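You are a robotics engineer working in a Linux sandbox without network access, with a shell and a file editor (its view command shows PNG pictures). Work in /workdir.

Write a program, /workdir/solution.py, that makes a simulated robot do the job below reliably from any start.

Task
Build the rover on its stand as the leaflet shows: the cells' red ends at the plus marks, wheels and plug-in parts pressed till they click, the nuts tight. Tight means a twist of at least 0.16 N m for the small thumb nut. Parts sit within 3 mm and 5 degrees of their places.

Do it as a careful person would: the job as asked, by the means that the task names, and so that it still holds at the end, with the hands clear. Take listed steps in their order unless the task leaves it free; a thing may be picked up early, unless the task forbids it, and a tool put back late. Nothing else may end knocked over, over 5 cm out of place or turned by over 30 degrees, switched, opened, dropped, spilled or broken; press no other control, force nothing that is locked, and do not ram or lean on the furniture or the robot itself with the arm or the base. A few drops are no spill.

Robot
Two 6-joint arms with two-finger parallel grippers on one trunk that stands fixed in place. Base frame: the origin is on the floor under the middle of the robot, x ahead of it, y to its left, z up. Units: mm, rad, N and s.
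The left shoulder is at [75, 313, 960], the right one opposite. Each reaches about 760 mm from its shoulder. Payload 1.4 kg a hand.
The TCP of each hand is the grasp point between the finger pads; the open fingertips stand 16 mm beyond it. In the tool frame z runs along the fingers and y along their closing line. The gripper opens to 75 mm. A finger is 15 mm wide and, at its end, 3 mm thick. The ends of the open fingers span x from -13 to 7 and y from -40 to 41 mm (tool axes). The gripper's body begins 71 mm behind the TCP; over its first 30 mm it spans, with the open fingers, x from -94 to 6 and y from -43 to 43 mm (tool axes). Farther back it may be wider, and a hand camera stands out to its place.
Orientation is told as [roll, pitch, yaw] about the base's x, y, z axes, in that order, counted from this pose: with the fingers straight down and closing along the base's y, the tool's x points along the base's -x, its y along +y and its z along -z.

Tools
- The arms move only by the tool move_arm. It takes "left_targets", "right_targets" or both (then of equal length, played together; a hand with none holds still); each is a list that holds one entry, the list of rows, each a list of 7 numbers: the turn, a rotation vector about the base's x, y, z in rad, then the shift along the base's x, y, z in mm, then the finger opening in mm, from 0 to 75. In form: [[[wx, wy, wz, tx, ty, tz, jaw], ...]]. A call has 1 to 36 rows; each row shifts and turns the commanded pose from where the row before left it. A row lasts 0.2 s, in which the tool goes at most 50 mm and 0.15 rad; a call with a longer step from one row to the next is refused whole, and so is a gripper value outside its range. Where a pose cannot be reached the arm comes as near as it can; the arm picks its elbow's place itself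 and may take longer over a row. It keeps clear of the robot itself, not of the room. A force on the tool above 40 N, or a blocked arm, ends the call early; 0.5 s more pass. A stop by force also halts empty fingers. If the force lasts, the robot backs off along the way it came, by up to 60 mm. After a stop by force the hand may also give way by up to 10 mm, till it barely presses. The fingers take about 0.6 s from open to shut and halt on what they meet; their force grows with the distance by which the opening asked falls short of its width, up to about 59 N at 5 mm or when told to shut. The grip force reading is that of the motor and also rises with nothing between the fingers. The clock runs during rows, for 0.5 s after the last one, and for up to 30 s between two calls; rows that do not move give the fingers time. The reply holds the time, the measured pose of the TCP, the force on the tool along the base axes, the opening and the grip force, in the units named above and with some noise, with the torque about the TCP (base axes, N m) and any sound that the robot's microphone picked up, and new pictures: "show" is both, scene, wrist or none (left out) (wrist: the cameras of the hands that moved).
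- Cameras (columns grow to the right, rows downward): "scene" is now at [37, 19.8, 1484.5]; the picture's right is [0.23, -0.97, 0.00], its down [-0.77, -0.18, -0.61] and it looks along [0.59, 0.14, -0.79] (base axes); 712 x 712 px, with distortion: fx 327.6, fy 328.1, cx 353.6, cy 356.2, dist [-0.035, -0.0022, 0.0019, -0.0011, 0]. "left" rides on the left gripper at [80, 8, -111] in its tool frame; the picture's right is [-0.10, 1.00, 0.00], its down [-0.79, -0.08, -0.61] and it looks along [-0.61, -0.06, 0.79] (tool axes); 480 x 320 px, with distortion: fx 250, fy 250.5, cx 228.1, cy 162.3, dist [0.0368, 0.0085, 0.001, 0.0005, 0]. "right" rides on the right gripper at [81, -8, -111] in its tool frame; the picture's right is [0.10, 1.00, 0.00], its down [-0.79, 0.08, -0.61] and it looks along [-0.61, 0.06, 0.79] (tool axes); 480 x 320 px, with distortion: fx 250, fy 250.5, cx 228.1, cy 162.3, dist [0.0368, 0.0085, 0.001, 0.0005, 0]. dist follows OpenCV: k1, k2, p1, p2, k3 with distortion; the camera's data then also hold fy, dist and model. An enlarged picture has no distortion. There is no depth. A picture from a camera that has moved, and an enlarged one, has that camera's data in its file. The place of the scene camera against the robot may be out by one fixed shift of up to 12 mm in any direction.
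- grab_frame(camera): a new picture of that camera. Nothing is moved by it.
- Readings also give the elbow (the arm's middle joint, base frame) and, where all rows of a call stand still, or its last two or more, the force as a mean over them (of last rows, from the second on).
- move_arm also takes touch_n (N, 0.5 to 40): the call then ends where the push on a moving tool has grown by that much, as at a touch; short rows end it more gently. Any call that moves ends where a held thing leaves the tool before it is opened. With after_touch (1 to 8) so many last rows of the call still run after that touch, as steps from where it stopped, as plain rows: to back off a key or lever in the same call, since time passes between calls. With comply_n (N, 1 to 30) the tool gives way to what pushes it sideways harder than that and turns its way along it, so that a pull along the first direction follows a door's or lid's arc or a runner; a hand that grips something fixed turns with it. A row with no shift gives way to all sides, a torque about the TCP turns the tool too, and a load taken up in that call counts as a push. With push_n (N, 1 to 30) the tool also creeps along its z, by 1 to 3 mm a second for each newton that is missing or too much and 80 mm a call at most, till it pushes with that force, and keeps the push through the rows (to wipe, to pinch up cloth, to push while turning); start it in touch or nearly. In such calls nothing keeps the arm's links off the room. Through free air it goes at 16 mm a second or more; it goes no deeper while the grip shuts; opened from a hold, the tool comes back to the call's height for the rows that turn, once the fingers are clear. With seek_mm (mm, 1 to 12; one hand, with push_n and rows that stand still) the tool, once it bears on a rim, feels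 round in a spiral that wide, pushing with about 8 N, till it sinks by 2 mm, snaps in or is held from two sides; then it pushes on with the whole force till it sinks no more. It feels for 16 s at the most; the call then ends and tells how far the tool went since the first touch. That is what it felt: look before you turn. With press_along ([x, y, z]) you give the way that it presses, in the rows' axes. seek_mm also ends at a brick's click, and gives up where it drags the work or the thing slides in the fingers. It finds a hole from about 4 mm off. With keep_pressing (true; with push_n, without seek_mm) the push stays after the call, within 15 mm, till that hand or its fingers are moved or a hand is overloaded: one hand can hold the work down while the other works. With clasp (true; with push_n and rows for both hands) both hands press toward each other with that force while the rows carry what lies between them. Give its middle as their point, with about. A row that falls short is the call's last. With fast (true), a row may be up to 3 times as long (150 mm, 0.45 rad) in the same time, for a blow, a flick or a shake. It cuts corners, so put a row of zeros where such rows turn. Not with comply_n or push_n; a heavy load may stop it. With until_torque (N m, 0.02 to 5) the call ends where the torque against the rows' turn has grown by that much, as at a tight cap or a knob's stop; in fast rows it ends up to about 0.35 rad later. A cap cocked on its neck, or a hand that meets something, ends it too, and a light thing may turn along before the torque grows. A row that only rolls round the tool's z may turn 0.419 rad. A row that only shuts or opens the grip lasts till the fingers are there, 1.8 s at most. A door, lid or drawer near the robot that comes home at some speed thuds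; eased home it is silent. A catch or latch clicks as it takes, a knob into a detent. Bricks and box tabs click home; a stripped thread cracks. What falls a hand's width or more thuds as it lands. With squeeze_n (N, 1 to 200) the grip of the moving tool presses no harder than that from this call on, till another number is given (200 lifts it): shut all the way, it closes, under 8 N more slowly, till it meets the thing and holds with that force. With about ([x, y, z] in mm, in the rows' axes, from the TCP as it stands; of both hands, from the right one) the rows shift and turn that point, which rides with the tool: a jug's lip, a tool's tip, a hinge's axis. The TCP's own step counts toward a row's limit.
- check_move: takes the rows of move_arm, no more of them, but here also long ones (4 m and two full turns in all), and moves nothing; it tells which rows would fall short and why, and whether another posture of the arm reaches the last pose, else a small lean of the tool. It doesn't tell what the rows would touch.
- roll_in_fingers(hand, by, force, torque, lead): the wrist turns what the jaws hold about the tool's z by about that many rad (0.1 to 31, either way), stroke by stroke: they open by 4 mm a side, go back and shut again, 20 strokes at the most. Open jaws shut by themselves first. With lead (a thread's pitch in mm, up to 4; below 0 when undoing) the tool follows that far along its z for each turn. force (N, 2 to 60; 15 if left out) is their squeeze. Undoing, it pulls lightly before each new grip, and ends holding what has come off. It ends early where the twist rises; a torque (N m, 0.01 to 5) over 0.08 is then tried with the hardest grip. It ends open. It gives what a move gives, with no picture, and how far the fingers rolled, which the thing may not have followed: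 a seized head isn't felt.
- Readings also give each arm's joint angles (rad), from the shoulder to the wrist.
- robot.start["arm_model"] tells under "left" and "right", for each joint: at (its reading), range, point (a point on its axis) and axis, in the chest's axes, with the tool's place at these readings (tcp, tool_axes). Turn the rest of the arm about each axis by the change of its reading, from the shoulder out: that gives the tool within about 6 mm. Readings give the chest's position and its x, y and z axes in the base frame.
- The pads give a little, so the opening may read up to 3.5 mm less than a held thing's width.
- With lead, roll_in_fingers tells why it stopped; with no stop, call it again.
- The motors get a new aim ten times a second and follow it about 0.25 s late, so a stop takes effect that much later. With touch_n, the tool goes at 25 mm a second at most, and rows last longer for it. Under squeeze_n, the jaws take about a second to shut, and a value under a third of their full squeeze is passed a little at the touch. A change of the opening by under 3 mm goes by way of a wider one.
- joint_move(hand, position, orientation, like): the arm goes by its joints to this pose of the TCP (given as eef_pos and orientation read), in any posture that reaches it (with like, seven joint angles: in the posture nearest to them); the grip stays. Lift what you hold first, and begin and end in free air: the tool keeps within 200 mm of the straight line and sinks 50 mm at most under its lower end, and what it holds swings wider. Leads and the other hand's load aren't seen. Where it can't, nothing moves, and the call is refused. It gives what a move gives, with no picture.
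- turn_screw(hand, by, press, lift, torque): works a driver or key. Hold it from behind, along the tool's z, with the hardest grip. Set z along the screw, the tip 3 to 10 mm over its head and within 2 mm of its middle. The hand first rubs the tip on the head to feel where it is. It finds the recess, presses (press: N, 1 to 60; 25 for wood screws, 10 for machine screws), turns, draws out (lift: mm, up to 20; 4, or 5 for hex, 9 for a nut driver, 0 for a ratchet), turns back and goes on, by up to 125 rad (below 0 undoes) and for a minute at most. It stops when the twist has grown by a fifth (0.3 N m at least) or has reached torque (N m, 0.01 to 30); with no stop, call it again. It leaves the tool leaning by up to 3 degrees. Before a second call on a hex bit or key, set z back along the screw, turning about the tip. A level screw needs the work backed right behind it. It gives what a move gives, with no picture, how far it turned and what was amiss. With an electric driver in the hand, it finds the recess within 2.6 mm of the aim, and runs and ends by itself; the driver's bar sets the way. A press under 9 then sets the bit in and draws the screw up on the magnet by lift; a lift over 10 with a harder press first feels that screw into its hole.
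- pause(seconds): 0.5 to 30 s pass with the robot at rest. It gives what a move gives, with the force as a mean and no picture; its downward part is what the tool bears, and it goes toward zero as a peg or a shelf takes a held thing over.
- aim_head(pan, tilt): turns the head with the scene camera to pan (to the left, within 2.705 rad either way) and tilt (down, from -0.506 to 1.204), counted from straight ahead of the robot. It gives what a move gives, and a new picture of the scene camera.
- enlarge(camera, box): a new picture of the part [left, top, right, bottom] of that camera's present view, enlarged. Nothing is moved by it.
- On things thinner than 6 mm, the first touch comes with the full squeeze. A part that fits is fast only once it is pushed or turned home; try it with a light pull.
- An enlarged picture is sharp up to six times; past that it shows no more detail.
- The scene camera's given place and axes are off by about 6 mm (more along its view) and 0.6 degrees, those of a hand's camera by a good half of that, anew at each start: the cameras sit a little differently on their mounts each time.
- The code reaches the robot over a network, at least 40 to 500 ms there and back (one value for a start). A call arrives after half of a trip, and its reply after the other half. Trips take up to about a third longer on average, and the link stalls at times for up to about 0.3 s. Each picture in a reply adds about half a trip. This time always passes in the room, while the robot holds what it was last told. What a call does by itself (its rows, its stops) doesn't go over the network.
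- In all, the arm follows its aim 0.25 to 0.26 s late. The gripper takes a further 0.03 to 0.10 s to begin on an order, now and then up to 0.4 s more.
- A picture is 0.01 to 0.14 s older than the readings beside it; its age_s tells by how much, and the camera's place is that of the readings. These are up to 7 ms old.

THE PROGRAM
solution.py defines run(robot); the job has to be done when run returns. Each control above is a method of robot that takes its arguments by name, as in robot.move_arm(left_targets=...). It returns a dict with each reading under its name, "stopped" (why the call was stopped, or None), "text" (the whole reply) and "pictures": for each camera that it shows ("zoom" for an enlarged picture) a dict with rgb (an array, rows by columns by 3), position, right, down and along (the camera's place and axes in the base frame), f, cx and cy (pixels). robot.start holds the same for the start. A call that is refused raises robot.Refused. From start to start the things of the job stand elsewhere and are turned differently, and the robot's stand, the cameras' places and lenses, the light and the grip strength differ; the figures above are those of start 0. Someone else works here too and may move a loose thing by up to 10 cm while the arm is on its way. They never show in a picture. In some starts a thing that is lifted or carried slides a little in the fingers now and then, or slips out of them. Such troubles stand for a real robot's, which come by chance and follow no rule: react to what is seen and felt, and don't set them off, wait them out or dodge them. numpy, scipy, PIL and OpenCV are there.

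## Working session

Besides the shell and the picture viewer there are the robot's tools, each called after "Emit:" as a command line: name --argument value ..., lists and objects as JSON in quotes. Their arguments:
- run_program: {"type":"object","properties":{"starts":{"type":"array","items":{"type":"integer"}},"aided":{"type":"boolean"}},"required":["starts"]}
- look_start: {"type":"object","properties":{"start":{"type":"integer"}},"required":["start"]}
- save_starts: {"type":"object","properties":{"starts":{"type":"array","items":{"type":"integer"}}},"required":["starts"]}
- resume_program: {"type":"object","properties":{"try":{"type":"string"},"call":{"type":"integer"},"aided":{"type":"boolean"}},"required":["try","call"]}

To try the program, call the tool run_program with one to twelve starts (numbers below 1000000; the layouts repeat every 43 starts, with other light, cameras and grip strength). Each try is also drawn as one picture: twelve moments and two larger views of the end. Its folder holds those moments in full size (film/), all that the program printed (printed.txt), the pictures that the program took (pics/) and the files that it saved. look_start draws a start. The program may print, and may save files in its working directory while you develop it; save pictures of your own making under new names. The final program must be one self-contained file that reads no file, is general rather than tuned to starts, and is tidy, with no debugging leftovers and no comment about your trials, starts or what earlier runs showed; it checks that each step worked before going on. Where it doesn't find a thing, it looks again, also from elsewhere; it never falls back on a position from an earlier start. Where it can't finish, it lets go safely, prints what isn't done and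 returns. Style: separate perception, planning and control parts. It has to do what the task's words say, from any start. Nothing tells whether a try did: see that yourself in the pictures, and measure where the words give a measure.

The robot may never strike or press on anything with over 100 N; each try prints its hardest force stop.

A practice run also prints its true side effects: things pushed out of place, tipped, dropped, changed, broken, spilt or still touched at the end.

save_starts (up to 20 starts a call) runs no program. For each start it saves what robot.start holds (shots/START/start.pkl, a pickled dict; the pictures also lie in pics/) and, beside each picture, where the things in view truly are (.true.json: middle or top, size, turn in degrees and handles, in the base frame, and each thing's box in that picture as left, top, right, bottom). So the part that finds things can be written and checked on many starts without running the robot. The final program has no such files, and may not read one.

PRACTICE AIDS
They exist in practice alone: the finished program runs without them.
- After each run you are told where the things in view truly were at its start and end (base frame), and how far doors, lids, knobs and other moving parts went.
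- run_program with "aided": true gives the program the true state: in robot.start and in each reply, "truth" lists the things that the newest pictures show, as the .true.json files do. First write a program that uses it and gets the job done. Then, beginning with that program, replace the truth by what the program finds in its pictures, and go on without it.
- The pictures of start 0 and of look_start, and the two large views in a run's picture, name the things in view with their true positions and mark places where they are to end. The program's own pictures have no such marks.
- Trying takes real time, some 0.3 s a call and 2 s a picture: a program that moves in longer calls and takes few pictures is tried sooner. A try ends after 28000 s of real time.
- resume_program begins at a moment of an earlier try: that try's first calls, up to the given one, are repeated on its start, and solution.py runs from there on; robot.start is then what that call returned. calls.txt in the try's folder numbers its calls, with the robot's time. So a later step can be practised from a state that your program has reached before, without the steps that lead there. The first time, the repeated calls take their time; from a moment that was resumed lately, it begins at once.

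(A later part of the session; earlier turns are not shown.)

Emit:
run_program --starts '[45,50,58,61,62,97,20,21,22,23,24,25]'

```text
start 45: the program ran to its end; ended at 1328 s after 798 calls; force stops 0; side effects: none; picture: runs/023_start45/film.png
truly, at the start (base frame, mm): gear motor middle [452.0, 102.0, 762.0], turned -92.0 degrees; gear motor middle [336.0, -235.0, 762.0], turned -86.0 degrees; spacer middle [526.0, 188.0, 764.0], turned 86.0 degrees; spacer middle [559.0, 188.0, 764.0], turned 91.0 degrees; spacer middle [618.0, 197.0, 754.0], turned -73.0 degrees; rover deck middle [523.0, -330.0, 769.0], turned -87.0 degrees; rover cell middle [321.0, 211.0, 759.0], turned -91.0 degrees; rover cell middle [376.0, 210.0, 759.0], turned -91.0 degrees; ball caster middle [606.0, -19.0, 753.0], turned -17.0 degrees; line sensor middle [381.0, 85.0, 760.0], turned -91.0 degrees; drive wheel middle [458.0, 218.0, 778.0], turned 179.0 degrees; drive wheel middle [358.0, -359.0, 778.0], turned -177.0 degrees; small thumb nut middle [404.0, -202.0, 756.0], turned -87.0 degrees; small thumb nut middle [407.0, -262.0, 756.0], turned -87.0 degrees; small thumb nut middle [410.0, -322.0, 756.0], turned -87.0 degrees; control module middle [462.0, -209.0, 760.0], turned -87.0 degrees
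truly, at the end (base frame, mm): gear motor middle [506.0, -31.0, 787.0], turned 79.0 degrees; gear motor middle [506.0, -119.0, 787.0], turned 100.0 degrees; spacer middle [451.0, -125.0, 789.0], turned 134.0 degrees; spacer middle [537.0, -75.0, 789.0], turned 58.0 degrees; rover deck middle [488.0, -75.0, 810.0], turned -90.0 degrees; rover cell middle [435.0, -75.0, 784.0], turned -90.0 degrees; rover cell middle [470.0, -75.0, 784.0], turned -90.0 degrees; ball caster middle [402.0, -75.0, 773.0], turned 142.0 degrees; line sensor middle [377.0, -75.0, 776.0], turned -90.0 degrees; drive wheel middle [506.0, 2.0, 787.0], turned -180.0 degrees; drive wheel middle [506.0, -152.0, 787.0], turned 180.0 degrees; small thumb nut middle [537.0, -75.0, 814.0], turned 26.0 degrees; small thumb nut middle [451.0, -25.0, 814.0], turned -162.0 degrees; small thumb nut middle [451.0, -125.0, 814.0], turned -2.0 degrees; control module middle [488.0, -75.0, 821.0], turned -90.0 degrees; distance sensor middle [439.0, -75.0, 829.0], turned -90.0 degrees

start 50: the program ran to its end; ended at 1510 s after 868 calls; force stops 0; side effects: none; picture: runs/023_start50/film.png
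truly, at the start (base frame, mm): gear motor middle [515.0, 165.0, 762.0], turned -90.0 degrees; gear motor middle [380.0, -194.0, 762.0], turned -88.0 degrees; spacer middle [613.0, 241.0, 764.0], turned -91.0 degrees; spacer middle [619.0, 280.0, 764.0], turned -24.0 degrees; spacer middle [600.0, 150.0, 764.0], turned -90.0 degrees; rover deck middle [562.0, -298.0, 769.0], turned -90.0 degrees; rover cell middle [381.0, 270.0, 759.0], turned -90.0 degrees; rover cell middle [436.0, 270.0, 759.0], turned -90.0 degrees; ball caster middle [637.0, 203.0, 763.0], turned -176.0 degrees; line sensor middle [445.0, 145.0, 760.0], turned -90.0 degrees; drive wheel middle [519.0, 280.0, 778.0], turned -180.0 degrees; drive wheel middle [396.0, -320.0, 778.0], turned -180.0 degrees; small thumb nut middle [450.0, -165.0, 756.0], turned -90.0 degrees; small thumb nut middle [450.0, -225.0, 756.0], turned -90.0 degrees; small thumb nut middle [450.0, -285.0, 756.0], turned -90.0 degrees; control module middle [507.0, -175.0, 760.0], turned -90.0 degrees
truly, at the end (base frame, mm): gear motor middle [556.0, -69.0, 788.0], turned 90.0 degrees; spacer middle [502.0, -74.0, 789.0], turned -65.0 degrees; rover deck middle [537.0, -24.0, 810.0], turned -89.0 degrees; rover cell middle [485.0, -25.0, 784.0], turned -90.0 degrees; ball caster middle [452.0, -25.0, 773.0], turned -154.0 degrees; line sensor middle [427.0, -25.0, 776.0], turned -90.0 degrees; drive wheel middle [556.0, 52.0, 787.0], turned 101.0 degrees; drive wheel middle [557.0, -101.0, 787.0], turned 1.0 degrees; small thumb nut middle [587.0, -24.0, 814.0], turned 41.0 degrees; small thumb nut middle [501.0, 25.0, 814.0], turned 50.0 degrees; small thumb nut middle [501.0, -75.0, 814.0], turned -50.0 degrees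; control module middle [537.0, -25.0, 821.0], turned -90.0 degrees; distance sensor middle [488.0, -25.0, 829.0], turned -90.0 degrees; beacon middle [580.0, -65.0, 826.0], turned -69.0 degrees; orange t-shirt middle [521.0, -496.0, 793.0]; folded orange t-shirt middle [530.0, -503.0, 771.0], turned -89.0 degrees

start 58: the program ran to its end; ended at 1516 s after 807 calls; force stops 0; side effects: none; picture: runs/023_start58/film.png
truly, at the start (base frame, mm): gear motor middle [453.0, 38.0, 762.0], turned -91.0 degrees; gear motor middle [357.0, -292.0, 762.0], turned -85.0 degrees; spacer middle [509.0, 148.0, 764.0], turned 165.0 degrees; spacer middle [538.0, 83.0, 764.0], turned -90.0 degrees; spacer middle [653.0, 150.0, 754.0], turned -57.0 degrees; rover deck middle [545.0, -384.0, 769.0], turned -86.0 degrees; rover cell middle [320.0, 144.0, 759.0], turned -90.0 degrees; rover cell middle [375.0, 144.0, 759.0], turned -90.0 degrees; ball caster middle [627.0, -51.0, 753.0], turned -106.0 degrees; line sensor middle [383.0, 19.0, 760.0], turned -90.0 degrees; drive wheel middle [457.0, 153.0, 778.0], turned 180.0 degrees; drive wheel middle [381.0, -416.0, 778.0], turned -176.0 degrees; small thumb nut middle [425.0, -258.0, 756.0], turned -86.0 degrees; small thumb nut middle [429.0, -318.0, 756.0], turned -86.0 degrees; small thumb nut middle [432.0, -378.0, 756.0], turned -86.0 degrees; control module middle [482.0, -265.0, 760.0], turned -86.0 degrees
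truly, at the end (base frame, mm): gear motor middle [505.0, -80.0, 787.0], turned 79.0 degrees; gear motor middle [506.0, -169.0, 787.0], turned 100.0 degrees; spacer middle [537.0, -125.0, 789.0], turned -134.0 degrees; spacer middle [450.0, -175.0, 789.0], turned -54.0 degrees; rover deck middle [487.0, -125.0, 810.0], turned -90.0 degrees; rover cell middle [435.0, -125.0, 784.0], turned -90.0 degrees; rover cell middle [470.0, -125.0, 784.0], turned -90.0 degrees; ball caster middle [402.0, -125.0, 773.0], turned 129.0 degrees; line sensor middle [377.0, -125.0, 776.0], turned -90.0 degrees; drive wheel middle [506.0, -48.0, 787.0], turned 180.0 degrees; drive wheel middle [506.0, -201.0, 787.0], turned 180.0 degrees; small thumb nut middle [537.0, -125.0, 814.0], turned 30.0 degrees; small thumb nut middle [451.0, -75.0, 814.0], turned 14.0 degrees; small thumb nut middle [451.0, -175.0, 814.0], turned 153.0 degrees; control module middle [487.0, -125.0, 821.0], turned -90.0 degrees; distance sensor middle [438.0, -125.0, 829.0], turned -90.0 degrees

start 61: the program ran to its end; ended at 1591 s after 955 calls; force stops 0; side effects: none; picture: runs/023_start61/film.png
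truly, at the start (base frame, mm): gear motor middle [515.0, 164.0, 762.0], turned -91.0 degrees; gear motor middle [412.0, -190.0, 762.0], turned -89.0 degrees; spacer middle [652.0, 242.0, 754.0], turned -45.0 degrees; spacer middle [588.0, 262.0, 764.0], turned -30.0 degrees; spacer middle [317.0, 296.0, 754.0], turned -180.0 degrees; rover deck middle [594.0, -294.0, 769.0], turned -90.0 degrees; rover cell middle [381.0, 270.0, 759.0], turned -90.0 degrees; rover cell middle [436.0, 270.0, 759.0], turned -90.0 degrees; ball caster middle [405.0, 93.0, 763.0], turned -5.0 degrees; line sensor middle [445.0, 145.0, 760.0], turned -90.0 degrees; drive wheel middle [519.0, 280.0, 778.0], turned -180.0 degrees; drive wheel middle [428.0, -316.0, 778.0], turned -180.0 degrees; small thumb nut middle [482.0, -161.0, 756.0], turned -90.0 degrees; small thumb nut middle [482.0, -221.0, 756.0], turned -90.0 degrees; small thumb nut middle [482.0, -281.0, 756.0], turned -90.0 degrees; control module middle [539.0, -171.0, 760.0], turned -90.0 degrees
truly, at the end (base frame, mm): gear motor middle [555.0, -70.0, 787.0], turned 100.0 degrees; spacer middle [501.0, -75.0, 789.0], turned 67.0 degrees; rover deck middle [536.0, -25.0, 810.0], turned -90.0 degrees; rover cell middle [485.0, -26.0, 784.0], turned -90.0 degrees; ball caster middle [452.0, -26.0, 773.0], turned 108.0 degrees; line sensor middle [427.0, -26.0, 776.0], turned -90.0 degrees; drive wheel middle [555.0, 51.0, 787.0], turned -180.0 degrees; drive wheel middle [555.0, -103.0, 787.0], turned 0.0 degrees; small thumb nut middle [587.0, -25.0, 814.0], turned -29.0 degrees; small thumb nut middle [500.0, 24.0, 814.0], turned 30.0 degrees; small thumb nut middle [501.0, -76.0, 814.0], turned -152.0 degrees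; control module middle [537.0, -25.0, 822.0], turned -89.0 degrees; distance sensor middle [487.0, -26.0, 829.0], turned -90.0 degrees; beacon middle [579.0, -66.0, 826.0], turned 123.0 degrees; orange t-shirt middle [520.0, -497.0, 793.0]; folded orange t-shirt middle [530.0, -503.0, 771.0], turned -89.0 degrees

start 62: the program ran to its end; ended at 1516 s after 915 calls; force stops 0; side effects: none; picture: runs/023_start62/film.png
truly, at the start (base frame, mm): gear motor middle [512.0, 147.0, 762.0], turned -93.0 degrees; gear motor middle [393.0, -179.0, 762.0], turned -87.0 degrees; spacer middle [566.0, 229.0, 764.0], turned -166.0 degrees; spacer middle [350.0, 240.0, 764.0], turned -126.0 degrees; spacer middle [511.0, 230.0, 764.0], turned -149.0 degrees; rover deck middle [577.0, -278.0, 769.0], turned -89.0 degrees; rover cell middle [382.0, 257.0, 759.0], turned -92.0 degrees; rover cell middle [437.0, 256.0, 759.0], turned -92.0 degrees; ball caster middle [332.0, 10.0, 753.0], turned 55.0 degrees; line sensor middle [442.0, 130.0, 760.0], turned -92.0 degrees; drive wheel middle [520.0, 263.0, 778.0], turned 178.0 degrees; drive wheel middle [412.0, -304.0, 778.0], turned -179.0 degrees; small thumb nut middle [462.0, -148.0, 756.0], turned -89.0 degrees; small thumb nut middle [464.0, -208.0, 756.0], turned -89.0 degrees; small thumb nut middle [465.0, -268.0, 756.0], turned -89.0 degrees; control module middle [520.0, -157.0, 760.0], turned -89.0 degrees
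truly, at the end (base frame, mm): gear motor middle [556.0, -70.0, 787.0], turned 100.0 degrees; spacer middle [501.0, -75.0, 789.0], turned -67.0 degrees; rover deck middle [538.0, -25.0, 810.0], turned -90.0 degrees; rover cell middle [485.0, -25.0, 784.0], turned -90.0 degrees; ball caster middle [452.0, -25.0, 773.0], turned -94.0 degrees; line sensor middle [427.0, -25.0, 776.0], turned -90.0 degrees; drive wheel middle [556.0, 52.0, 787.0], turned 171.0 degrees; drive wheel middle [556.0, -102.0, 787.0], turned 0.0 degrees; small thumb nut middle [587.0, -25.0, 814.0], turned 14.0 degrees; small thumb nut middle [501.0, 25.0, 814.0], turned -178.0 degrees; small thumb nut middle [501.0, -75.0, 814.0], turned 159.0 degrees; control module middle [538.0, -25.0, 821.0], turned -90.0 degrees; distance sensor middle [489.0, -25.0, 829.0], turned -90.0 degrees; beacon middle [580.0, -66.0, 826.0], turned -79.0 degrees; orange t-shirt middle [520.0, -497.0, 792.0]; folded orange t-shirt middle [530.0, -503.0, 771.0], turned -89.0 degrees

start 97: the program ran to its end; ended at 1450 s after 832 calls; force stops 0; side effects: none; picture: runs/023_start97/film.png
truly, at the start (base frame, mm): gear motor middle [396.0, 254.0, 762.0], turned -92.0 degrees; gear motor middle [282.0, -81.0, 762.0], turned -87.0 degrees; spacer middle [543.0, 353.0, 746.0], turned -93.0 degrees; spacer middle [482.0, 298.0, 764.0], turned -91.0 degrees; spacer middle [407.0, 332.0, 764.0], turned -168.0 degrees; rover deck middle [466.0, -181.0, 769.0], turned -89.0 degrees; rover cell middle [264.0, 362.0, 759.0], turned -91.0 degrees; rover cell middle [319.0, 361.0, 759.0], turned -91.0 degrees; ball caster middle [279.0, 67.0, 753.0], turned 120.0 degrees; line sensor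 middle [325.0, 236.0, 760.0], turned -91.0 degrees; drive wheel middle [402.0, 369.0, 778.0], turned 179.0 degrees; drive wheel middle [300.0, -206.0, 778.0], turned -179.0 degrees; small thumb nut middle [351.0, -50.0, 756.0], turned -89.0 degrees; small thumb nut middle [352.0, -110.0, 756.0], turned -89.0 degrees; small thumb nut middle [353.0, -170.0, 756.0], turned -89.0 degrees; control module middle [408.0, -59.0, 760.0], turned -89.0 degrees
truly, at the end (base frame, mm): rover deck middle [437.0, 75.0, 810.0], turned -90.0 degrees; rover cell middle [385.0, 75.0, 784.0], turned -91.0 degrees; ball caster middle [352.0, 75.0, 773.0], turned -88.0 degrees; line sensor middle [327.0, 75.0, 776.0], turned -90.0 degrees; drive wheel middle [456.0, 152.0, 787.0], turned 178.0 degrees; drive wheel middle [456.0, -2.0, 787.0], turned 180.0 degrees; small thumb nut middle [487.0, 75.0, 814.0], turned -21.0 degrees; small thumb nut middle [401.0, 125.0, 814.0], turned -3.0 degrees; small thumb nut middle [401.0, 25.0, 814.0], turned -163.0 degrees; control module middle [437.0, 75.0, 821.0], turned -90.0 degrees; distance sensor middle [388.0, 75.0, 829.0], turned -90.0 degrees; beacon middle [479.0, 34.0, 826.0], turned -80.0 degrees; orange t-shirt middle [420.0, -397.0, 793.0]; folded orange t-shirt middle [430.0, -403.0, 771.0], turned -89.0 degrees; parts board middle [377.0, 300.0, 753.0], turned -91.0 degrees; folded orange t-shirt middle [438.0, -398.0, 750.0], turned -91.0 degrees

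start 20: the program ran to its end; ended at 1290 s after 748 calls; force stops 0; side effects: none; picture: runs/023_start20/film.png
truly, at the start (base frame, mm): gear motor middle [415.0, 164.0, 762.0], turned -90.0 degrees; gear motor middle [292.0, -188.0, 762.0], turned -86.0 degrees; spacer middle [516.0, 280.0, 764.0], turned -138.0 degrees; spacer middle [575.0, 262.0, 754.0], turned -98.0 degrees; spacer middle [468.0, 251.0, 764.0], turned -84.0 degrees; rover deck middle [479.0, -282.0, 769.0], turned -87.0 degrees; rover cell middle [281.0, 270.0, 759.0], turned -90.0 degrees; rover cell middle [336.0, 270.0, 759.0], turned -90.0 degrees; ball caster middle [512.0, 223.0, 763.0], turned 34.0 degrees; line sensor middle [345.0, 145.0, 760.0], turned -90.0 degrees; drive wheel middle [419.0, 280.0, 778.0], turned -180.0 degrees; drive wheel middle [314.0, -313.0, 778.0], turned -177.0 degrees; small thumb nut middle [360.0, -155.0, 756.0], turned -87.0 degrees; small thumb nut middle [363.0, -215.0, 756.0], turned -87.0 degrees; small thumb nut middle [366.0, -275.0, 756.0], turned -87.0 degrees; control module middle [417.0, -162.0, 760.0], turned -87.0 degrees
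truly, at the end (base frame, mm): gear motor middle [456.0, -69.0, 788.0], turned 90.0 degrees; spacer middle [401.0, -75.0, 789.0], turned 0.0 degrees; rover deck middle [437.0, -25.0, 810.0], turned -90.0 degrees; rover cell middle [385.0, -25.0, 784.0], turned -90.0 degrees; ball caster middle [352.0, -25.0, 773.0], turned 102.0 degrees; line sensor middle [327.0, -25.0, 776.0], turned -90.0 degrees; drive wheel middle [456.0, 52.0, 787.0], turned 167.0 degrees; drive wheel middle [456.0, -102.0, 787.0], turned 177.0 degrees; small thumb nut middle [487.0, -25.0, 814.0], turned 46.0 degrees; small thumb nut middle [401.0, 25.0, 814.0], turned 46.0 degrees; small thumb nut middle [401.0, -75.0, 814.0], turned 121.0 degrees; control module middle [437.0, -25.0, 821.0], turned -90.0 degrees; distance sensor middle [388.0, -25.0, 829.0], turned -90.0 degrees; beacon middle [479.0, -66.0, 826.0], turned -70.0 degrees; orange t-shirt middle [420.0, -497.0, 793.0]; folded orange t-shirt middle [430.0, -503.0, 771.0], turned -89.0 degrees
/workdir/src/h_work.py:322: RuntimeWarning: invalid value encountered in arccos
  note("stroke", arm.name, stroke.cost, np.degrees(stroke.angle), np.degrees(np.arccos(-stroke.tool(0, 0)[2, 2])))

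start 21: the program ran to its end; ended at 1416 s after 827 calls; force stops 0; side effects: none; picture: runs/023_start21/film.png
truly, at the start (base frame, mm): gear motor middle [445.0, 155.0, 762.0], turned -93.0 degrees; gear motor middle [311.0, -180.0, 762.0], turned -92.0 degrees; spacer middle [614.0, 277.0, 754.0], turned -54.0 degrees; spacer middle [490.0, 231.0, 764.0], turned -97.0 degrees; spacer middle [642.0, 257.0, 754.0], turned -126.0 degrees; rover deck middle [487.0, -292.0, 769.0], turned -93.0 degrees; rover cell middle [316.0, 266.0, 759.0], turned -92.0 degrees; rover cell middle [371.0, 264.0, 759.0], turned -92.0 degrees; ball caster middle [538.0, 230.0, 763.0], turned -98.0 degrees; line sensor middle [374.0, 139.0, 760.0], turned -92.0 degrees; drive wheel middle [453.0, 271.0, 778.0], turned 178.0 degrees; drive wheel middle [321.0, -306.0, 778.0], turned 177.0 degrees; small thumb nut middle [382.0, -154.0, 756.0], turned -93.0 degrees; small thumb nut middle [379.0, -214.0, 756.0], turned -93.0 degrees; small thumb nut middle [376.0, -274.0, 756.0], turned -93.0 degrees; control module middle [439.0, -167.0, 760.0], turned -93.0 degrees
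truly, at the end (base frame, mm): gear motor middle [506.0, -70.0, 788.0], turned 90.0 degrees; spacer middle [451.0, -75.0, 789.0], turned 29.0 degrees; rover deck middle [487.0, -25.0, 810.0], turned -90.0 degrees; rover cell middle [435.0, -25.0, 784.0], turned -90.0 degrees; ball caster middle [402.0, -25.0, 773.0], turned 9.0 degrees; line sensor middle [377.0, -25.0, 776.0], turned -90.0 degrees; drive wheel middle [506.0, 52.0, 787.0], turned 178.0 degrees; drive wheel middle [506.0, -102.0, 787.0], turned 174.0 degrees; small thumb nut middle [537.0, -25.0, 814.0], turned 30.0 degrees; small thumb nut middle [451.0, 25.0, 814.0], turned -154.0 degrees; small thumb nut middle [451.0, -75.0, 814.0], turned -156.0 degrees; control module middle [488.0, -25.0, 821.0], turned -90.0 degrees; distance sensor middle [438.0, -25.0, 829.0], turned -90.0 degrees; beacon middle [529.0, -66.0, 826.0], turned 140.0 degrees; orange t-shirt middle [470.0, -497.0, 793.0]; folded orange t-shirt middle [480.0, -503.0, 771.0], turned -89.0 degrees

start 22: the program ran to its end; ended at 3328 s after 1528 calls; force stops 0; side effects: none; picture: runs/023_start22/film.png
truly, at the start (base frame, mm): gear motor middle [492.0, 52.0, 762.0], turned -91.0 degrees; gear motor middle [382.0, -276.0, 762.0], turned -88.0 degrees; spacer middle [577.0, 157.0, 764.0], turned -90.0 degrees; spacer middle [513.0, 128.0, 764.0], turned 20.0 degrees; spacer middle [577.0, 37.0, 764.0], turned -90.0 degrees; rover deck middle [565.0, -377.0, 769.0], turned -90.0 degrees; rover cell middle [359.0, 158.0, 759.0], turned -90.0 degrees; rover cell middle [414.0, 157.0, 759.0], turned -90.0 degrees; ball caster middle [357.0, -47.0, 752.0], turned -175.0 degrees; line sensor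 middle [422.0, 32.0, 760.0], turned -90.0 degrees; drive wheel middle [496.0, 167.0, 778.0], turned 180.0 degrees; drive wheel middle [400.0, -401.0, 778.0], turned -179.0 degrees; small thumb nut middle [452.0, -245.0, 756.0], turned -90.0 degrees; small thumb nut middle [453.0, -305.0, 756.0], turned -90.0 degrees; small thumb nut middle [453.0, -365.0, 756.0], turned -90.0 degrees; control module middle [509.0, -255.0, 760.0], turned -90.0 degrees
truly, at the end (base frame, mm): spacer middle [501.0, -175.0, 789.0], turned 30.0 degrees; rover deck middle [537.0, -125.0, 810.0], turned -89.0 degrees; rover cell middle [485.0, -125.0, 784.0], turned -90.0 degrees; ball caster middle [452.0, -125.0, 773.0], turned -70.0 degrees; line sensor middle [427.0, -125.0, 776.0], turned -90.0 degrees; drive wheel middle [555.0, -48.0, 787.0], turned -180.0 degrees; drive wheel middle [556.0, -202.0, 787.0], turned 1.0 degrees; small thumb nut middle [587.0, -125.0, 814.0], turned 9.0 degrees; small thumb nut middle [501.0, -75.0, 814.0], turned 168.0 degrees; small thumb nut middle [501.0, -175.0, 814.0], turned 162.0 degrees; control module middle [509.0, -255.0, 760.0], turned -90.0 degrees; distance sensor middle [567.0, -254.0, 767.0], turned -90.0 degrees; beacon middle [580.0, -161.0, 828.0], turned -60.0 degrees; orange t-shirt middle [520.0, -597.0, 793.0]; folded orange t-shirt middle [530.0, -603.0, 771.0], turned -89.0 degrees; parts board middle [498.0, -330.0, 751.0], turned -90.0 degrees
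failed beacon

start 23: the program ran to its end; ended at 1273 s after 764 calls; force stops 0; side effects: none; picture: runs/023_start23/film.png
truly, at the start (base frame, mm): gear motor middle [415.0, 214.0, 762.0], turned -91.0 degrees; gear motor middle [281.0, -128.0, 762.0], turned -87.0 degrees; spacer middle [369.0, 319.0, 764.0], turned 142.0 degrees; spacer middle [557.0, 314.0, 754.0], turned -155.0 degrees; spacer middle [500.0, 200.0, 764.0], turned -90.0 degrees; rover deck middle [466.0, -226.0, 769.0], turned -88.0 degrees; rover cell middle [281.0, 320.0, 759.0], turned -90.0 degrees; rover cell middle [336.0, 320.0, 759.0], turned -90.0 degrees; ball caster middle [228.0, 75.0, 753.0], turned 127.0 degrees; line sensor middle [345.0, 195.0, 760.0], turned -90.0 degrees; drive wheel middle [419.0, 330.0, 778.0], turned -180.0 degrees; drive wheel middle [301.0, -253.0, 778.0], turned -178.0 degrees; small thumb nut middle [350.0, -97.0, 756.0], turned -88.0 degrees; small thumb nut middle [352.0, -157.0, 756.0], turned -88.0 degrees; small thumb nut middle [354.0, -217.0, 756.0], turned -88.0 degrees; control module middle [408.0, -105.0, 760.0], turned -88.0 degrees
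truly, at the end (base frame, mm): gear motor middle [456.0, -19.0, 788.0], turned 90.0 degrees; spacer middle [401.0, -25.0, 789.0], turned -54.0 degrees; rover deck middle [437.0, 25.0, 810.0], turned -90.0 degrees; rover cell middle [385.0, 25.0, 784.0], turned -90.0 degrees; ball caster middle [352.0, 25.0, 773.0], turned 78.0 degrees; line sensor middle [327.0, 25.0, 776.0], turned -89.0 degrees; drive wheel middle [456.0, 102.0, 787.0], turned 177.0 degrees; drive wheel middle [456.0, -52.0, 787.0], turned 177.0 degrees; small thumb nut middle [487.0, 25.0, 814.0], turned 79.0 degrees; small thumb nut middle [401.0, 75.0, 814.0], turned -77.0 degrees; small thumb nut middle [401.0, -25.0, 814.0], turned 104.0 degrees; control module middle [437.0, 25.0, 821.0], turned -90.0 degrees; distance sensor middle [388.0, 25.0, 829.0], turned -90.0 degrees; beacon middle [479.0, -16.0, 826.0], turned 150.0 degrees; orange t-shirt middle [420.0, -447.0, 793.0]; folded orange t-shirt middle [430.0, -453.0, 771.0], turned -89.0 degrees

start 24: the program ran to its end; ended at 1359 s after 830 calls; force stops 0; side effects: none; picture: runs/023_start24/film.png
truly, at the start (base frame, mm): gear motor middle [459.0, 145.0, 762.0], turned -88.0 degrees; gear motor middle [312.0, -183.0, 762.0], turned -90.0 degrees; spacer middle [545.0, 134.0, 764.0], turned -88.0 degrees; rover deck middle [491.0, -292.0, 769.0], turned -92.0 degrees; rover cell middle [322.0, 245.0, 759.0], turned -88.0 degrees; rover cell middle [377.0, 247.0, 759.0], turned -88.0 degrees; ball caster middle [609.0, 63.0, 752.0], turned 14.0 degrees; line sensor middle [626.0, 243.0, 750.0], turned 5.0 degrees; drive wheel middle [459.0, 260.0, 778.0], turned -178.0 degrees; drive wheel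 middle [325.0, -309.0, 778.0], turned 178.0 degrees; small thumb nut middle [383.0, -156.0, 756.0], turned -92.0 degrees; small thumb nut middle [382.0, -216.0, 756.0], turned -92.0 degrees; small thumb nut middle [380.0, -276.0, 756.0], turned -92.0 degrees; control module middle [440.0, -167.0, 760.0], turned -92.0 degrees; distance sensor middle [498.0, -169.0, 767.0], turned -92.0 degrees; beacon middle [550.0, -171.0, 764.0], turned -92.0 degrees
truly, at the end (base frame, mm): gear motor middle [506.0, -69.0, 788.0], turned 90.0 degrees; spacer middle [451.0, -75.0, 789.0], turned 18.0 degrees; rover deck middle [487.0, -24.0, 810.0], turned -90.0 degrees; rover cell middle [435.0, -25.0, 784.0], turned -90.0 degrees; ball caster middle [402.0, -25.0, 773.0], turned 13.0 degrees; line sensor middle [377.0, -25.0, 776.0], turned -90.0 degrees; drive wheel middle [506.0, 53.0, 787.0], turned 179.0 degrees; drive wheel middle [506.0, -102.0, 787.0], turned 177.0 degrees; small thumb nut middle [537.0, -25.0, 814.0], turned 160.0 degrees; small thumb nut middle [451.0, 25.0, 814.0], turned -168.0 degrees; small thumb nut middle [451.0, -75.0, 814.0], turned -6.0 degrees; control module middle [487.0, -24.0, 821.0], turned -90.0 degrees; distance sensor middle [438.0, -24.0, 829.0], turned -90.0 degrees; beacon middle [529.0, -65.0, 826.0], turned -80.0 degrees; orange t-shirt middle [470.0, -497.0, 793.0]; folded orange t-shirt middle [480.0, -503.0, 771.0], turned -89.0 degrees

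start 25: the program ran to its end; ended at 2449 s after 1366 calls; force stops 0; side effects: none; picture: runs/023_start25/film.png
truly, at the start (base frame, mm): gear motor middle [515.0, 164.0, 762.0], turned -91.0 degrees; gear motor middle [387.0, -173.0, 762.0], turned -92.0 degrees; spacer middle [580.0, 242.0, 764.0], turned 92.0 degrees; spacer middle [686.0, 253.0, 754.0], turned 107.0 degrees; spacer middle [654.0, 240.0, 752.0], turned -53.0 degrees; rover deck middle [563.0, -287.0, 769.0], turned -93.0 degrees; rover cell middle [381.0, 270.0, 759.0], turned -90.0 degrees; rover cell middle [436.0, 270.0, 759.0], turned -90.0 degrees; ball caster middle [368.0, 72.0, 753.0], turned 157.0 degrees; line sensor middle [445.0, 145.0, 760.0], turned -90.0 degrees; drive wheel middle [519.0, 280.0, 778.0], turned -180.0 degrees; drive wheel middle [396.0, -299.0, 778.0], turned 177.0 degrees; small thumb nut middle [459.0, -147.0, 756.0], turned -93.0 degrees; small thumb nut middle [455.0, -207.0, 756.0], turned -93.0 degrees; small thumb nut middle [452.0, -267.0, 756.0], turned -93.0 degrees; control module middle [515.0, -161.0, 760.0], turned -93.0 degrees
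truly, at the end (base frame, mm): gear motor middle [555.0, -70.0, 788.0], turned 90.0 degrees; spacer middle [501.0, 24.0, 789.0], turned -67.0 degrees; spacer middle [501.0, -75.0, 789.0], turned -114.0 degrees; rover deck middle [537.0, -26.0, 810.0], turned -90.0 degrees; rover cell middle [485.0, -25.0, 785.0], turned -90.0 degrees; ball caster middle [452.0, -25.0, 773.0], turned 8.0 degrees; line sensor middle [427.0, -25.0, 776.0], turned -90.0 degrees; drive wheel middle [556.0, 51.0, 787.0], turned 19.0 degrees; drive wheel middle [555.0, -103.0, 787.0], turned 176.0 degrees; small thumb nut middle [587.0, -26.0, 814.0], turned -104.0 degrees; small thumb nut middle [501.0, 25.0, 814.0], turned -16.0 degrees; small thumb nut middle [501.0, -75.0, 814.0], turned -90.0 degrees; control module middle [537.0, -25.0, 822.0], turned -90.0 degrees; distance sensor middle [488.0, -26.0, 829.0], turned -90.0 degrees; beacon middle [579.0, -66.0, 826.0], turned -80.0 degrees; orange t-shirt middle [520.0, -497.0, 793.0]
```

```bash
cd /workdir; for s in 45 50 58 61 62 97 20 21 22 23 24 25; do echo "== $s"; grep -E "!!|FAILED|Trace" runs/023_start$s/log.txt | grep -v "look FAILED" | cut -c1-140 | head -40; echo "lookfail $(grep -c 'look FAILED' runs/023_start$s/log.txt)"; done; cat dev/p.sh dev/s.sh
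```

```text
== 45
lookfail 0
== 50
83 !! The cell has not gone in.
232 !! The motor has not gone in.
791 !! The beacon has not gone in.
lookfail 0
== 58
148 !! caster: the caster has not stayed where it was put
420 !! The spacer has not gone in.
lookfail 2
== 61
65 !! The cell has not gone in.
106 !! The cell has not gone in.
817 !! The beacon has not gone in.
841 !! The beacon has not gone in.
lookfail 0
== 62
248 !! right motor: the fingers have not shut on the motor as they should
261 !! right motor: the fingers have not shut on the motor as they should
lookfail 1
== 97
274 !! rear spacer: the right arm was stopped: stopped in row 18 (right hand): the arm was blocked; the commanded pose is now the measured o
687 !! distance sensor: the fingers do not get round the distance sensor
693 !! distance sensor: the distance sensor is not where it was
707 !! distance sensor: the distance sensor is not where it was
748 !! distance sensor: the distance sensor has been moved
782 !! The distance sensor has not gone in.
lookfail 2
== 20
206 !! The motor has not gone in.
lookfail 0
== 21
75 !! front cell: the cell has slipped
115 !! The cell has not gone in.
lookfail 0
== 22
173 !! The motor has not gone in.
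186 !! The motor has not gone in.
202 !! The motor has not gone in.
216 !! The motor has not gone in.
244 !! left motor: the motor has slipped
867 !! The beacon has not gone in.
885 !! beacon: the beacon has slipped
893 !! beacon: the beacon is not where it was
933 !! beacon: the beacon is nowhere to be seen
973 !! beacon: the beacon is nowhere to be seen
1012 !! beacon: the beacon is nowhere to be seen
1052 !! beacon: the beacon is nowhere to be seen
1091 !! beacon: the beacon is nowhere to be seen
1131 !! beacon: the beacon is nowhere to be seen
1171 !! beacon: the beacon is nowhere to be seen
1211 !! beacon: the beacon is nowhere to be seen
1251 !! beacon: the beacon is nowhere to be seen
1291 !! beacon: the beacon is nowhere to be seen
1330 !! beacon: the beacon is nowhere to be seen
1369 !! beacon: the beacon is nowhere to be seen
1408 !! beacon: the beacon is nowhere to be seen
1447 !! beacon: the beacon is nowhere to be seen
1487 !! beacon: the beacon is nowhere to be seen
1527 !! beacon: the beacon is nowhere to be seen
1527 === beacon FAILED t 3316 cpu 221 real 5397
lookfail 0
== 23
575 !! right nut: the nut is not where it was
lookfail 0
== 24
80 !! The cell has not gone in.
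90 !! The cell has not gone in.
191 !! The caster has not gone in.
lookfail 0
== 25
59 !! The cell has not gone in.
104 !! The cell has not gone in.
240 !! The motor has not gone in.
259 !! The motor has not gone in.
279 !! The motor has not gone in.
298 !! The motor has not gone in.
342 !! The motor has not gone in.
363 !! The motor has not gone in.
384 !! The motor has not gone in.
406 !! The motor has not gone in.
451 !! The motor has not gone in.
473 !! The motor has not gone in.
489 !! The motor has not gone in.
509 !! The motor has not gone in.
552 !! The motor has not gone in.
574 !! The motor has not gone in.
596 !! The motor has not gone in.
619 !! The motor has not gone in.
826 !! right spacer: the spacer is not where it was
840 !! right spacer: the spacer is not where it was
lookfail 0
#!/bin/bash
# p.sh run start from to : log lines without good looks
awk -v a=$3 -v b=$4 '{n=$1; gsub(/\[/,"",n); if (n+0>=a && n+0<=b) print}' /workdir/runs/$(printf %03d $1)_start$2/log.txt | grep -v "  look [lr]" | cut -c1-${5:-160}
#!/bin/bash
# s.sh run start : troubles and steps
grep -E "===|!!|FAST|levelled|Error|stopped in|pop|thud|crack" /workdir/runs/$(printf %03d $1)_start$2/log.txt | grep -v "torque grew" | sed 's/ cpu.*//' | cut -c1-${3:-130}
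```

```bash
cd /workdir && dev/p.sh 23 22 835 935 170
```

```text
839 down <0.0 0.4 -0.2 | -2.8 -0.5 -1.7>
842 shut 18.40 21 <0.1 -0.5 -0.1 | 1.4 -0.7 6.2> <0.3 0.4 0.1 | 1.2 0.3 2.5>
844 grasped <-1.0 0.1 0.0 | 0.0 0.3 0.6> 0.76 80
845 lifted 3.42
849 hold <0.5 -0.1 0.4 | 0.2 0.6 0.2> 0.68 79
852   slid? <0.1 -0.1 0.0 | -0.1 -0.0 -0.0> 0.48 <-7.8 -6.4 0.1 | 2.5 -3.3 -1.0> 0.73
852 hold <-0.0 10.0 -0.1 | 2.6 0.2 3.4> 0.73 71
856 ready <0.1 0.3 0.0 | -0.4 0.3 -2.1>
857 probe 1.01 <0.1 0.1 -0.0 | 0.3 -0.9 7.5> 7
858 felt <-0.3 -0.1 -0.0 | 0.7 -0.6 7.3>
859 pushed 16 <-0.0 -1.0 -0.3 | 3.4 0.3 9.3>
860 felt <0.2 0.1 0.1 | -0.2 0.4 7.5>
861 pushed 20 <-0.1 -0.9 -0.3 | 3.7 -1.3 10.1>
862 felt <0.2 0.6 0.1 | -0.3 0.5 7.8>
863 pushed 24 <0.1 -0.8 -0.2 | 2.4 -2.4 8.3>
864 felt <0.1 0.2 -0.2 | 0.1 0.2 7.3>
865 pushed 27 <-0.3 -0.7 -0.5 | 3.0 -3.5 4.9>
867 !! The beacon has not gone in.
873   slid? <-0.4 0.2 0.0 | -0.0 0.5 0.0> 0.56 <-0.8 -0.1 0.0 | 0.0 0.4 0.3> 0.61
873 hold <0.1 -0.4 0.0 | 0.4 -0.1 0.2> 0.56 62
876 hold <0.1 0.2 0.1 | -0.0 -0.0 -0.0> 0.60 61
876 ready <-0.0 -0.1 0.0 | -0.2 -0.2 0.9>
877 probe 1.00 <-0.0 0.1 0.3 | -0.5 0.6 4.2> 7
878 felt <0.4 0.2 0.5 | -0.3 1.2 4.3>
879 pushed 16 <1.3 -0.5 0.4 | -0.0 4.3 3.4>
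884 regrip <0.2 0.0 0.1 | 0.7 0.3 5.6> 0.00
885 !! beacon: the beacon has slipped
887 carry beacon right cost 0.6 w21 +12 +14 (37, 0, 86, 0.22) (37, 0, 86, 0.22) from [ 575. -170.  822.]
893 locate beacon <-0.1 -0.0 0.0 | -0.1 1.4 -0.1> True [0.42] 78
893 !! beacon: the beacon is not where it was
916 doubted beacon [500.8 -507.4 761.2] 1.00 True 0.91
918 doubted beacon [408.5 -601.2 761.2] 1.00 True 0.86
928 locate beacon <0.0 0.0 0.0 | 0.2 -0.7 0.0> True [0.05 0.07] 77
933 locate beacon <-0.0 -0.1 0.0 | -1.7 -0.1 0.0> True [0.10 0.07] 80
933 !! beacon: the beacon is nowhere to be seen
```

View /workdir/runs/023_start22/film.png

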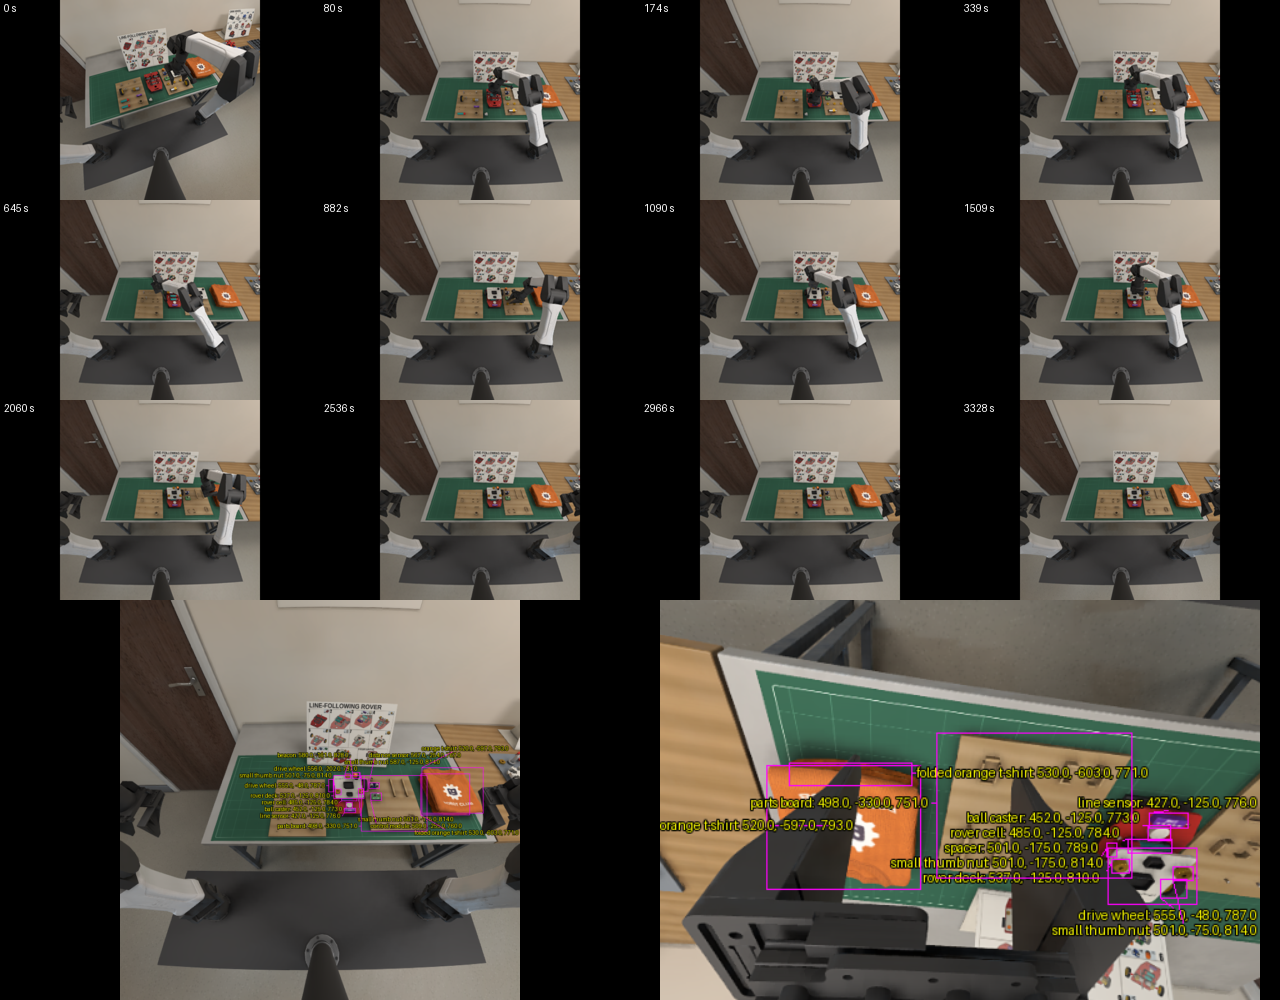

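```bash
cd /workdir && dev/p.sh 23 22 825 840 170; python3 dev/replay.py zoom 23/22 844 852 855 873 876 893; cat dev/replay.py | head -70
```

```text
825 nut [0.2 -0.1 0.1] 0.96
825 === right nut OK t 1711 cpu 75 real 3290
825 carry beacon right cost 1.7 w21 +12 +14 (37, 0, 86, 0.1) (37, 0, 86, 0.22) from [ 616. -257.  757.]
831 locate beacon <-0.0 0.8 18.8 | -0.4 -0.2 0.2> True [0.58 0.70 0.70] 88
834 locate beacon <0.2 0.4 -0.0 | 0.0 -0.2 0.1> True [0.78] 101
839 down <0.0 0.4 -0.2 | -2.8 -0.5 -1.7>
"""Offline access to a run's looks: python3 dev/replay.py RUN n1 n2 ... draws tmp/ov.png"""
import sys,os,pickle,json,glob; sys.path[:0]=['/workdir/dev','/workdir/src']
from h_work import *
import rig
from rig import fmt
from overlay import overlay
from mont import mont
np.set_printoptions(precision=2,suppress=True,linewidth=160)
def quiet(f=lambda *a:print(' ',*map(fmt,a))):
    for m in list(sys.modules.values()):
        if getattr(m,'__file__',None) and m.__file__.startswith('/workdir/src'): m.note=f
quiet()
KINDS={s.kind.name:s.kind for s in STEPS}; SEATS={s.name:s for s in STEPS}
def rdir(run): a,b=run.split('/'); return f'/workdir/runs/{int(a):03d}_start{b}'
def records(run):
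    f=open(rdir(run)+'/looks.pkl','rb'); out=[]
    while True:
        try: out.append(pickle.load(f))
        except EOFError: return out
def picture(run,k):
    f=sorted(glob.glob(f'{rdir(run)}/pics/*.png'),key=lambda f:int(os.path.basename(f).split('_')[0]))[k-1]; p=json.load(open(f[:-3]+'json')); p['rgb']=cv2.imread(f)[...,::-1]; return p
def bench_of(s):
    b=Bench(s['chassis']); b.front=s['front']; b.trays=[Body(TRAYS[k].shape,T) for k,T in s['trays']]
    b.obstacles=[Body(Shape([Solid(p,WHITE)]),np.eye(4),weight=0) for p in s['obstacles']]
    for k,T,seat,level,rough in s['parts']:
        p=Part(KINDS[k],T,level,rough); p.seat=SEATS.get(seat); b.parts.append(p)
    return b
class R:
    def __init__(s,run): s.start=pickle.load(open(f"/workdir/shots/{run.split('/')[1]}/start.pkl" if os.path.exists(f"/workdir/shots/{run.split('/')[1]}") else '/workdir/shots/0/start.pkl','rb'))
def sight(run,n,recs=None):
    recs=recs or records(run); r=max((r for r in recs if r['what']=='look' and r['n']<=n),key=lambda r:r['n'])
    s=object.__new__(Sight); s.bench=bench_of(r['bench']); s.rec=r
    s.views=[View(picture(run,k)) for k in range(r['pic']-r['views']+1,r['pic']+1)]
    class A: width=r['width']; mount=r['mount']
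    s.part=None if r['part'] is None else s.bench.parts[r['part']]; s.camera=r['camera']; s.hand=hand_bodies(A,inverse(r['mount']),True); s.sure=r['ok']
    later=min([x['n'] for x in recs if x['what']=='look' and x['n']>r['n']]+[1e9])
    s.fits=[x for x in recs if x['what']=='fit' and r['n']<=x['n']<later]
    return s
def planner(run,n):
    r=max((r for r in records(run) if r['what']=='plan' and r['n']<=n),key=lambda r:r['n']); b=bench_of(r['bench']); arms=[Arm(R(run),k) for k in('left','right')]
    for a,(q,mount,st,sh) in zip(arms,r['arms']): a.q,a.mount,a.calibration.state,a.shunned=q,mount,st,sh
    return Planner(b,arms),SEATS[r['seat']]
def draw(s,plain=False):
    if s.fits: s.part.pose=max(s.fits,key=lambda f:f['support'])['pose']
    B=[Body(b.shape,b.pose,weight=b.weight) for b in s.bench.bodies()]+s.hand
    return [v.image if plain else overlay(v,s.camera,B,1,6) for v in s.views]
if __name__=='__main__':
    ims=[]; L=[]; run=None; plain=False; only=None
    for a in sys.argv[1:]:
        if '/' in a: run=a; recs=records(run)
        elif a=='plain': plain=not plain
        elif a in('wide','zoom','both'): only=a
        else:
            d=draw(sight(run,int(a),recs),plain); d=d[:1] if only=='wide' else d[-1:] if only=='zoom' else d; ims+=d; L+=[f'{run} {a}']*len(d)
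    mont(ims,2 if len(ims)<5 else 3 if len(ims)<10 else 4,'/workdir/tmp/ov.png',(480,320) if len(ims)>4 else (660,440),L)
```

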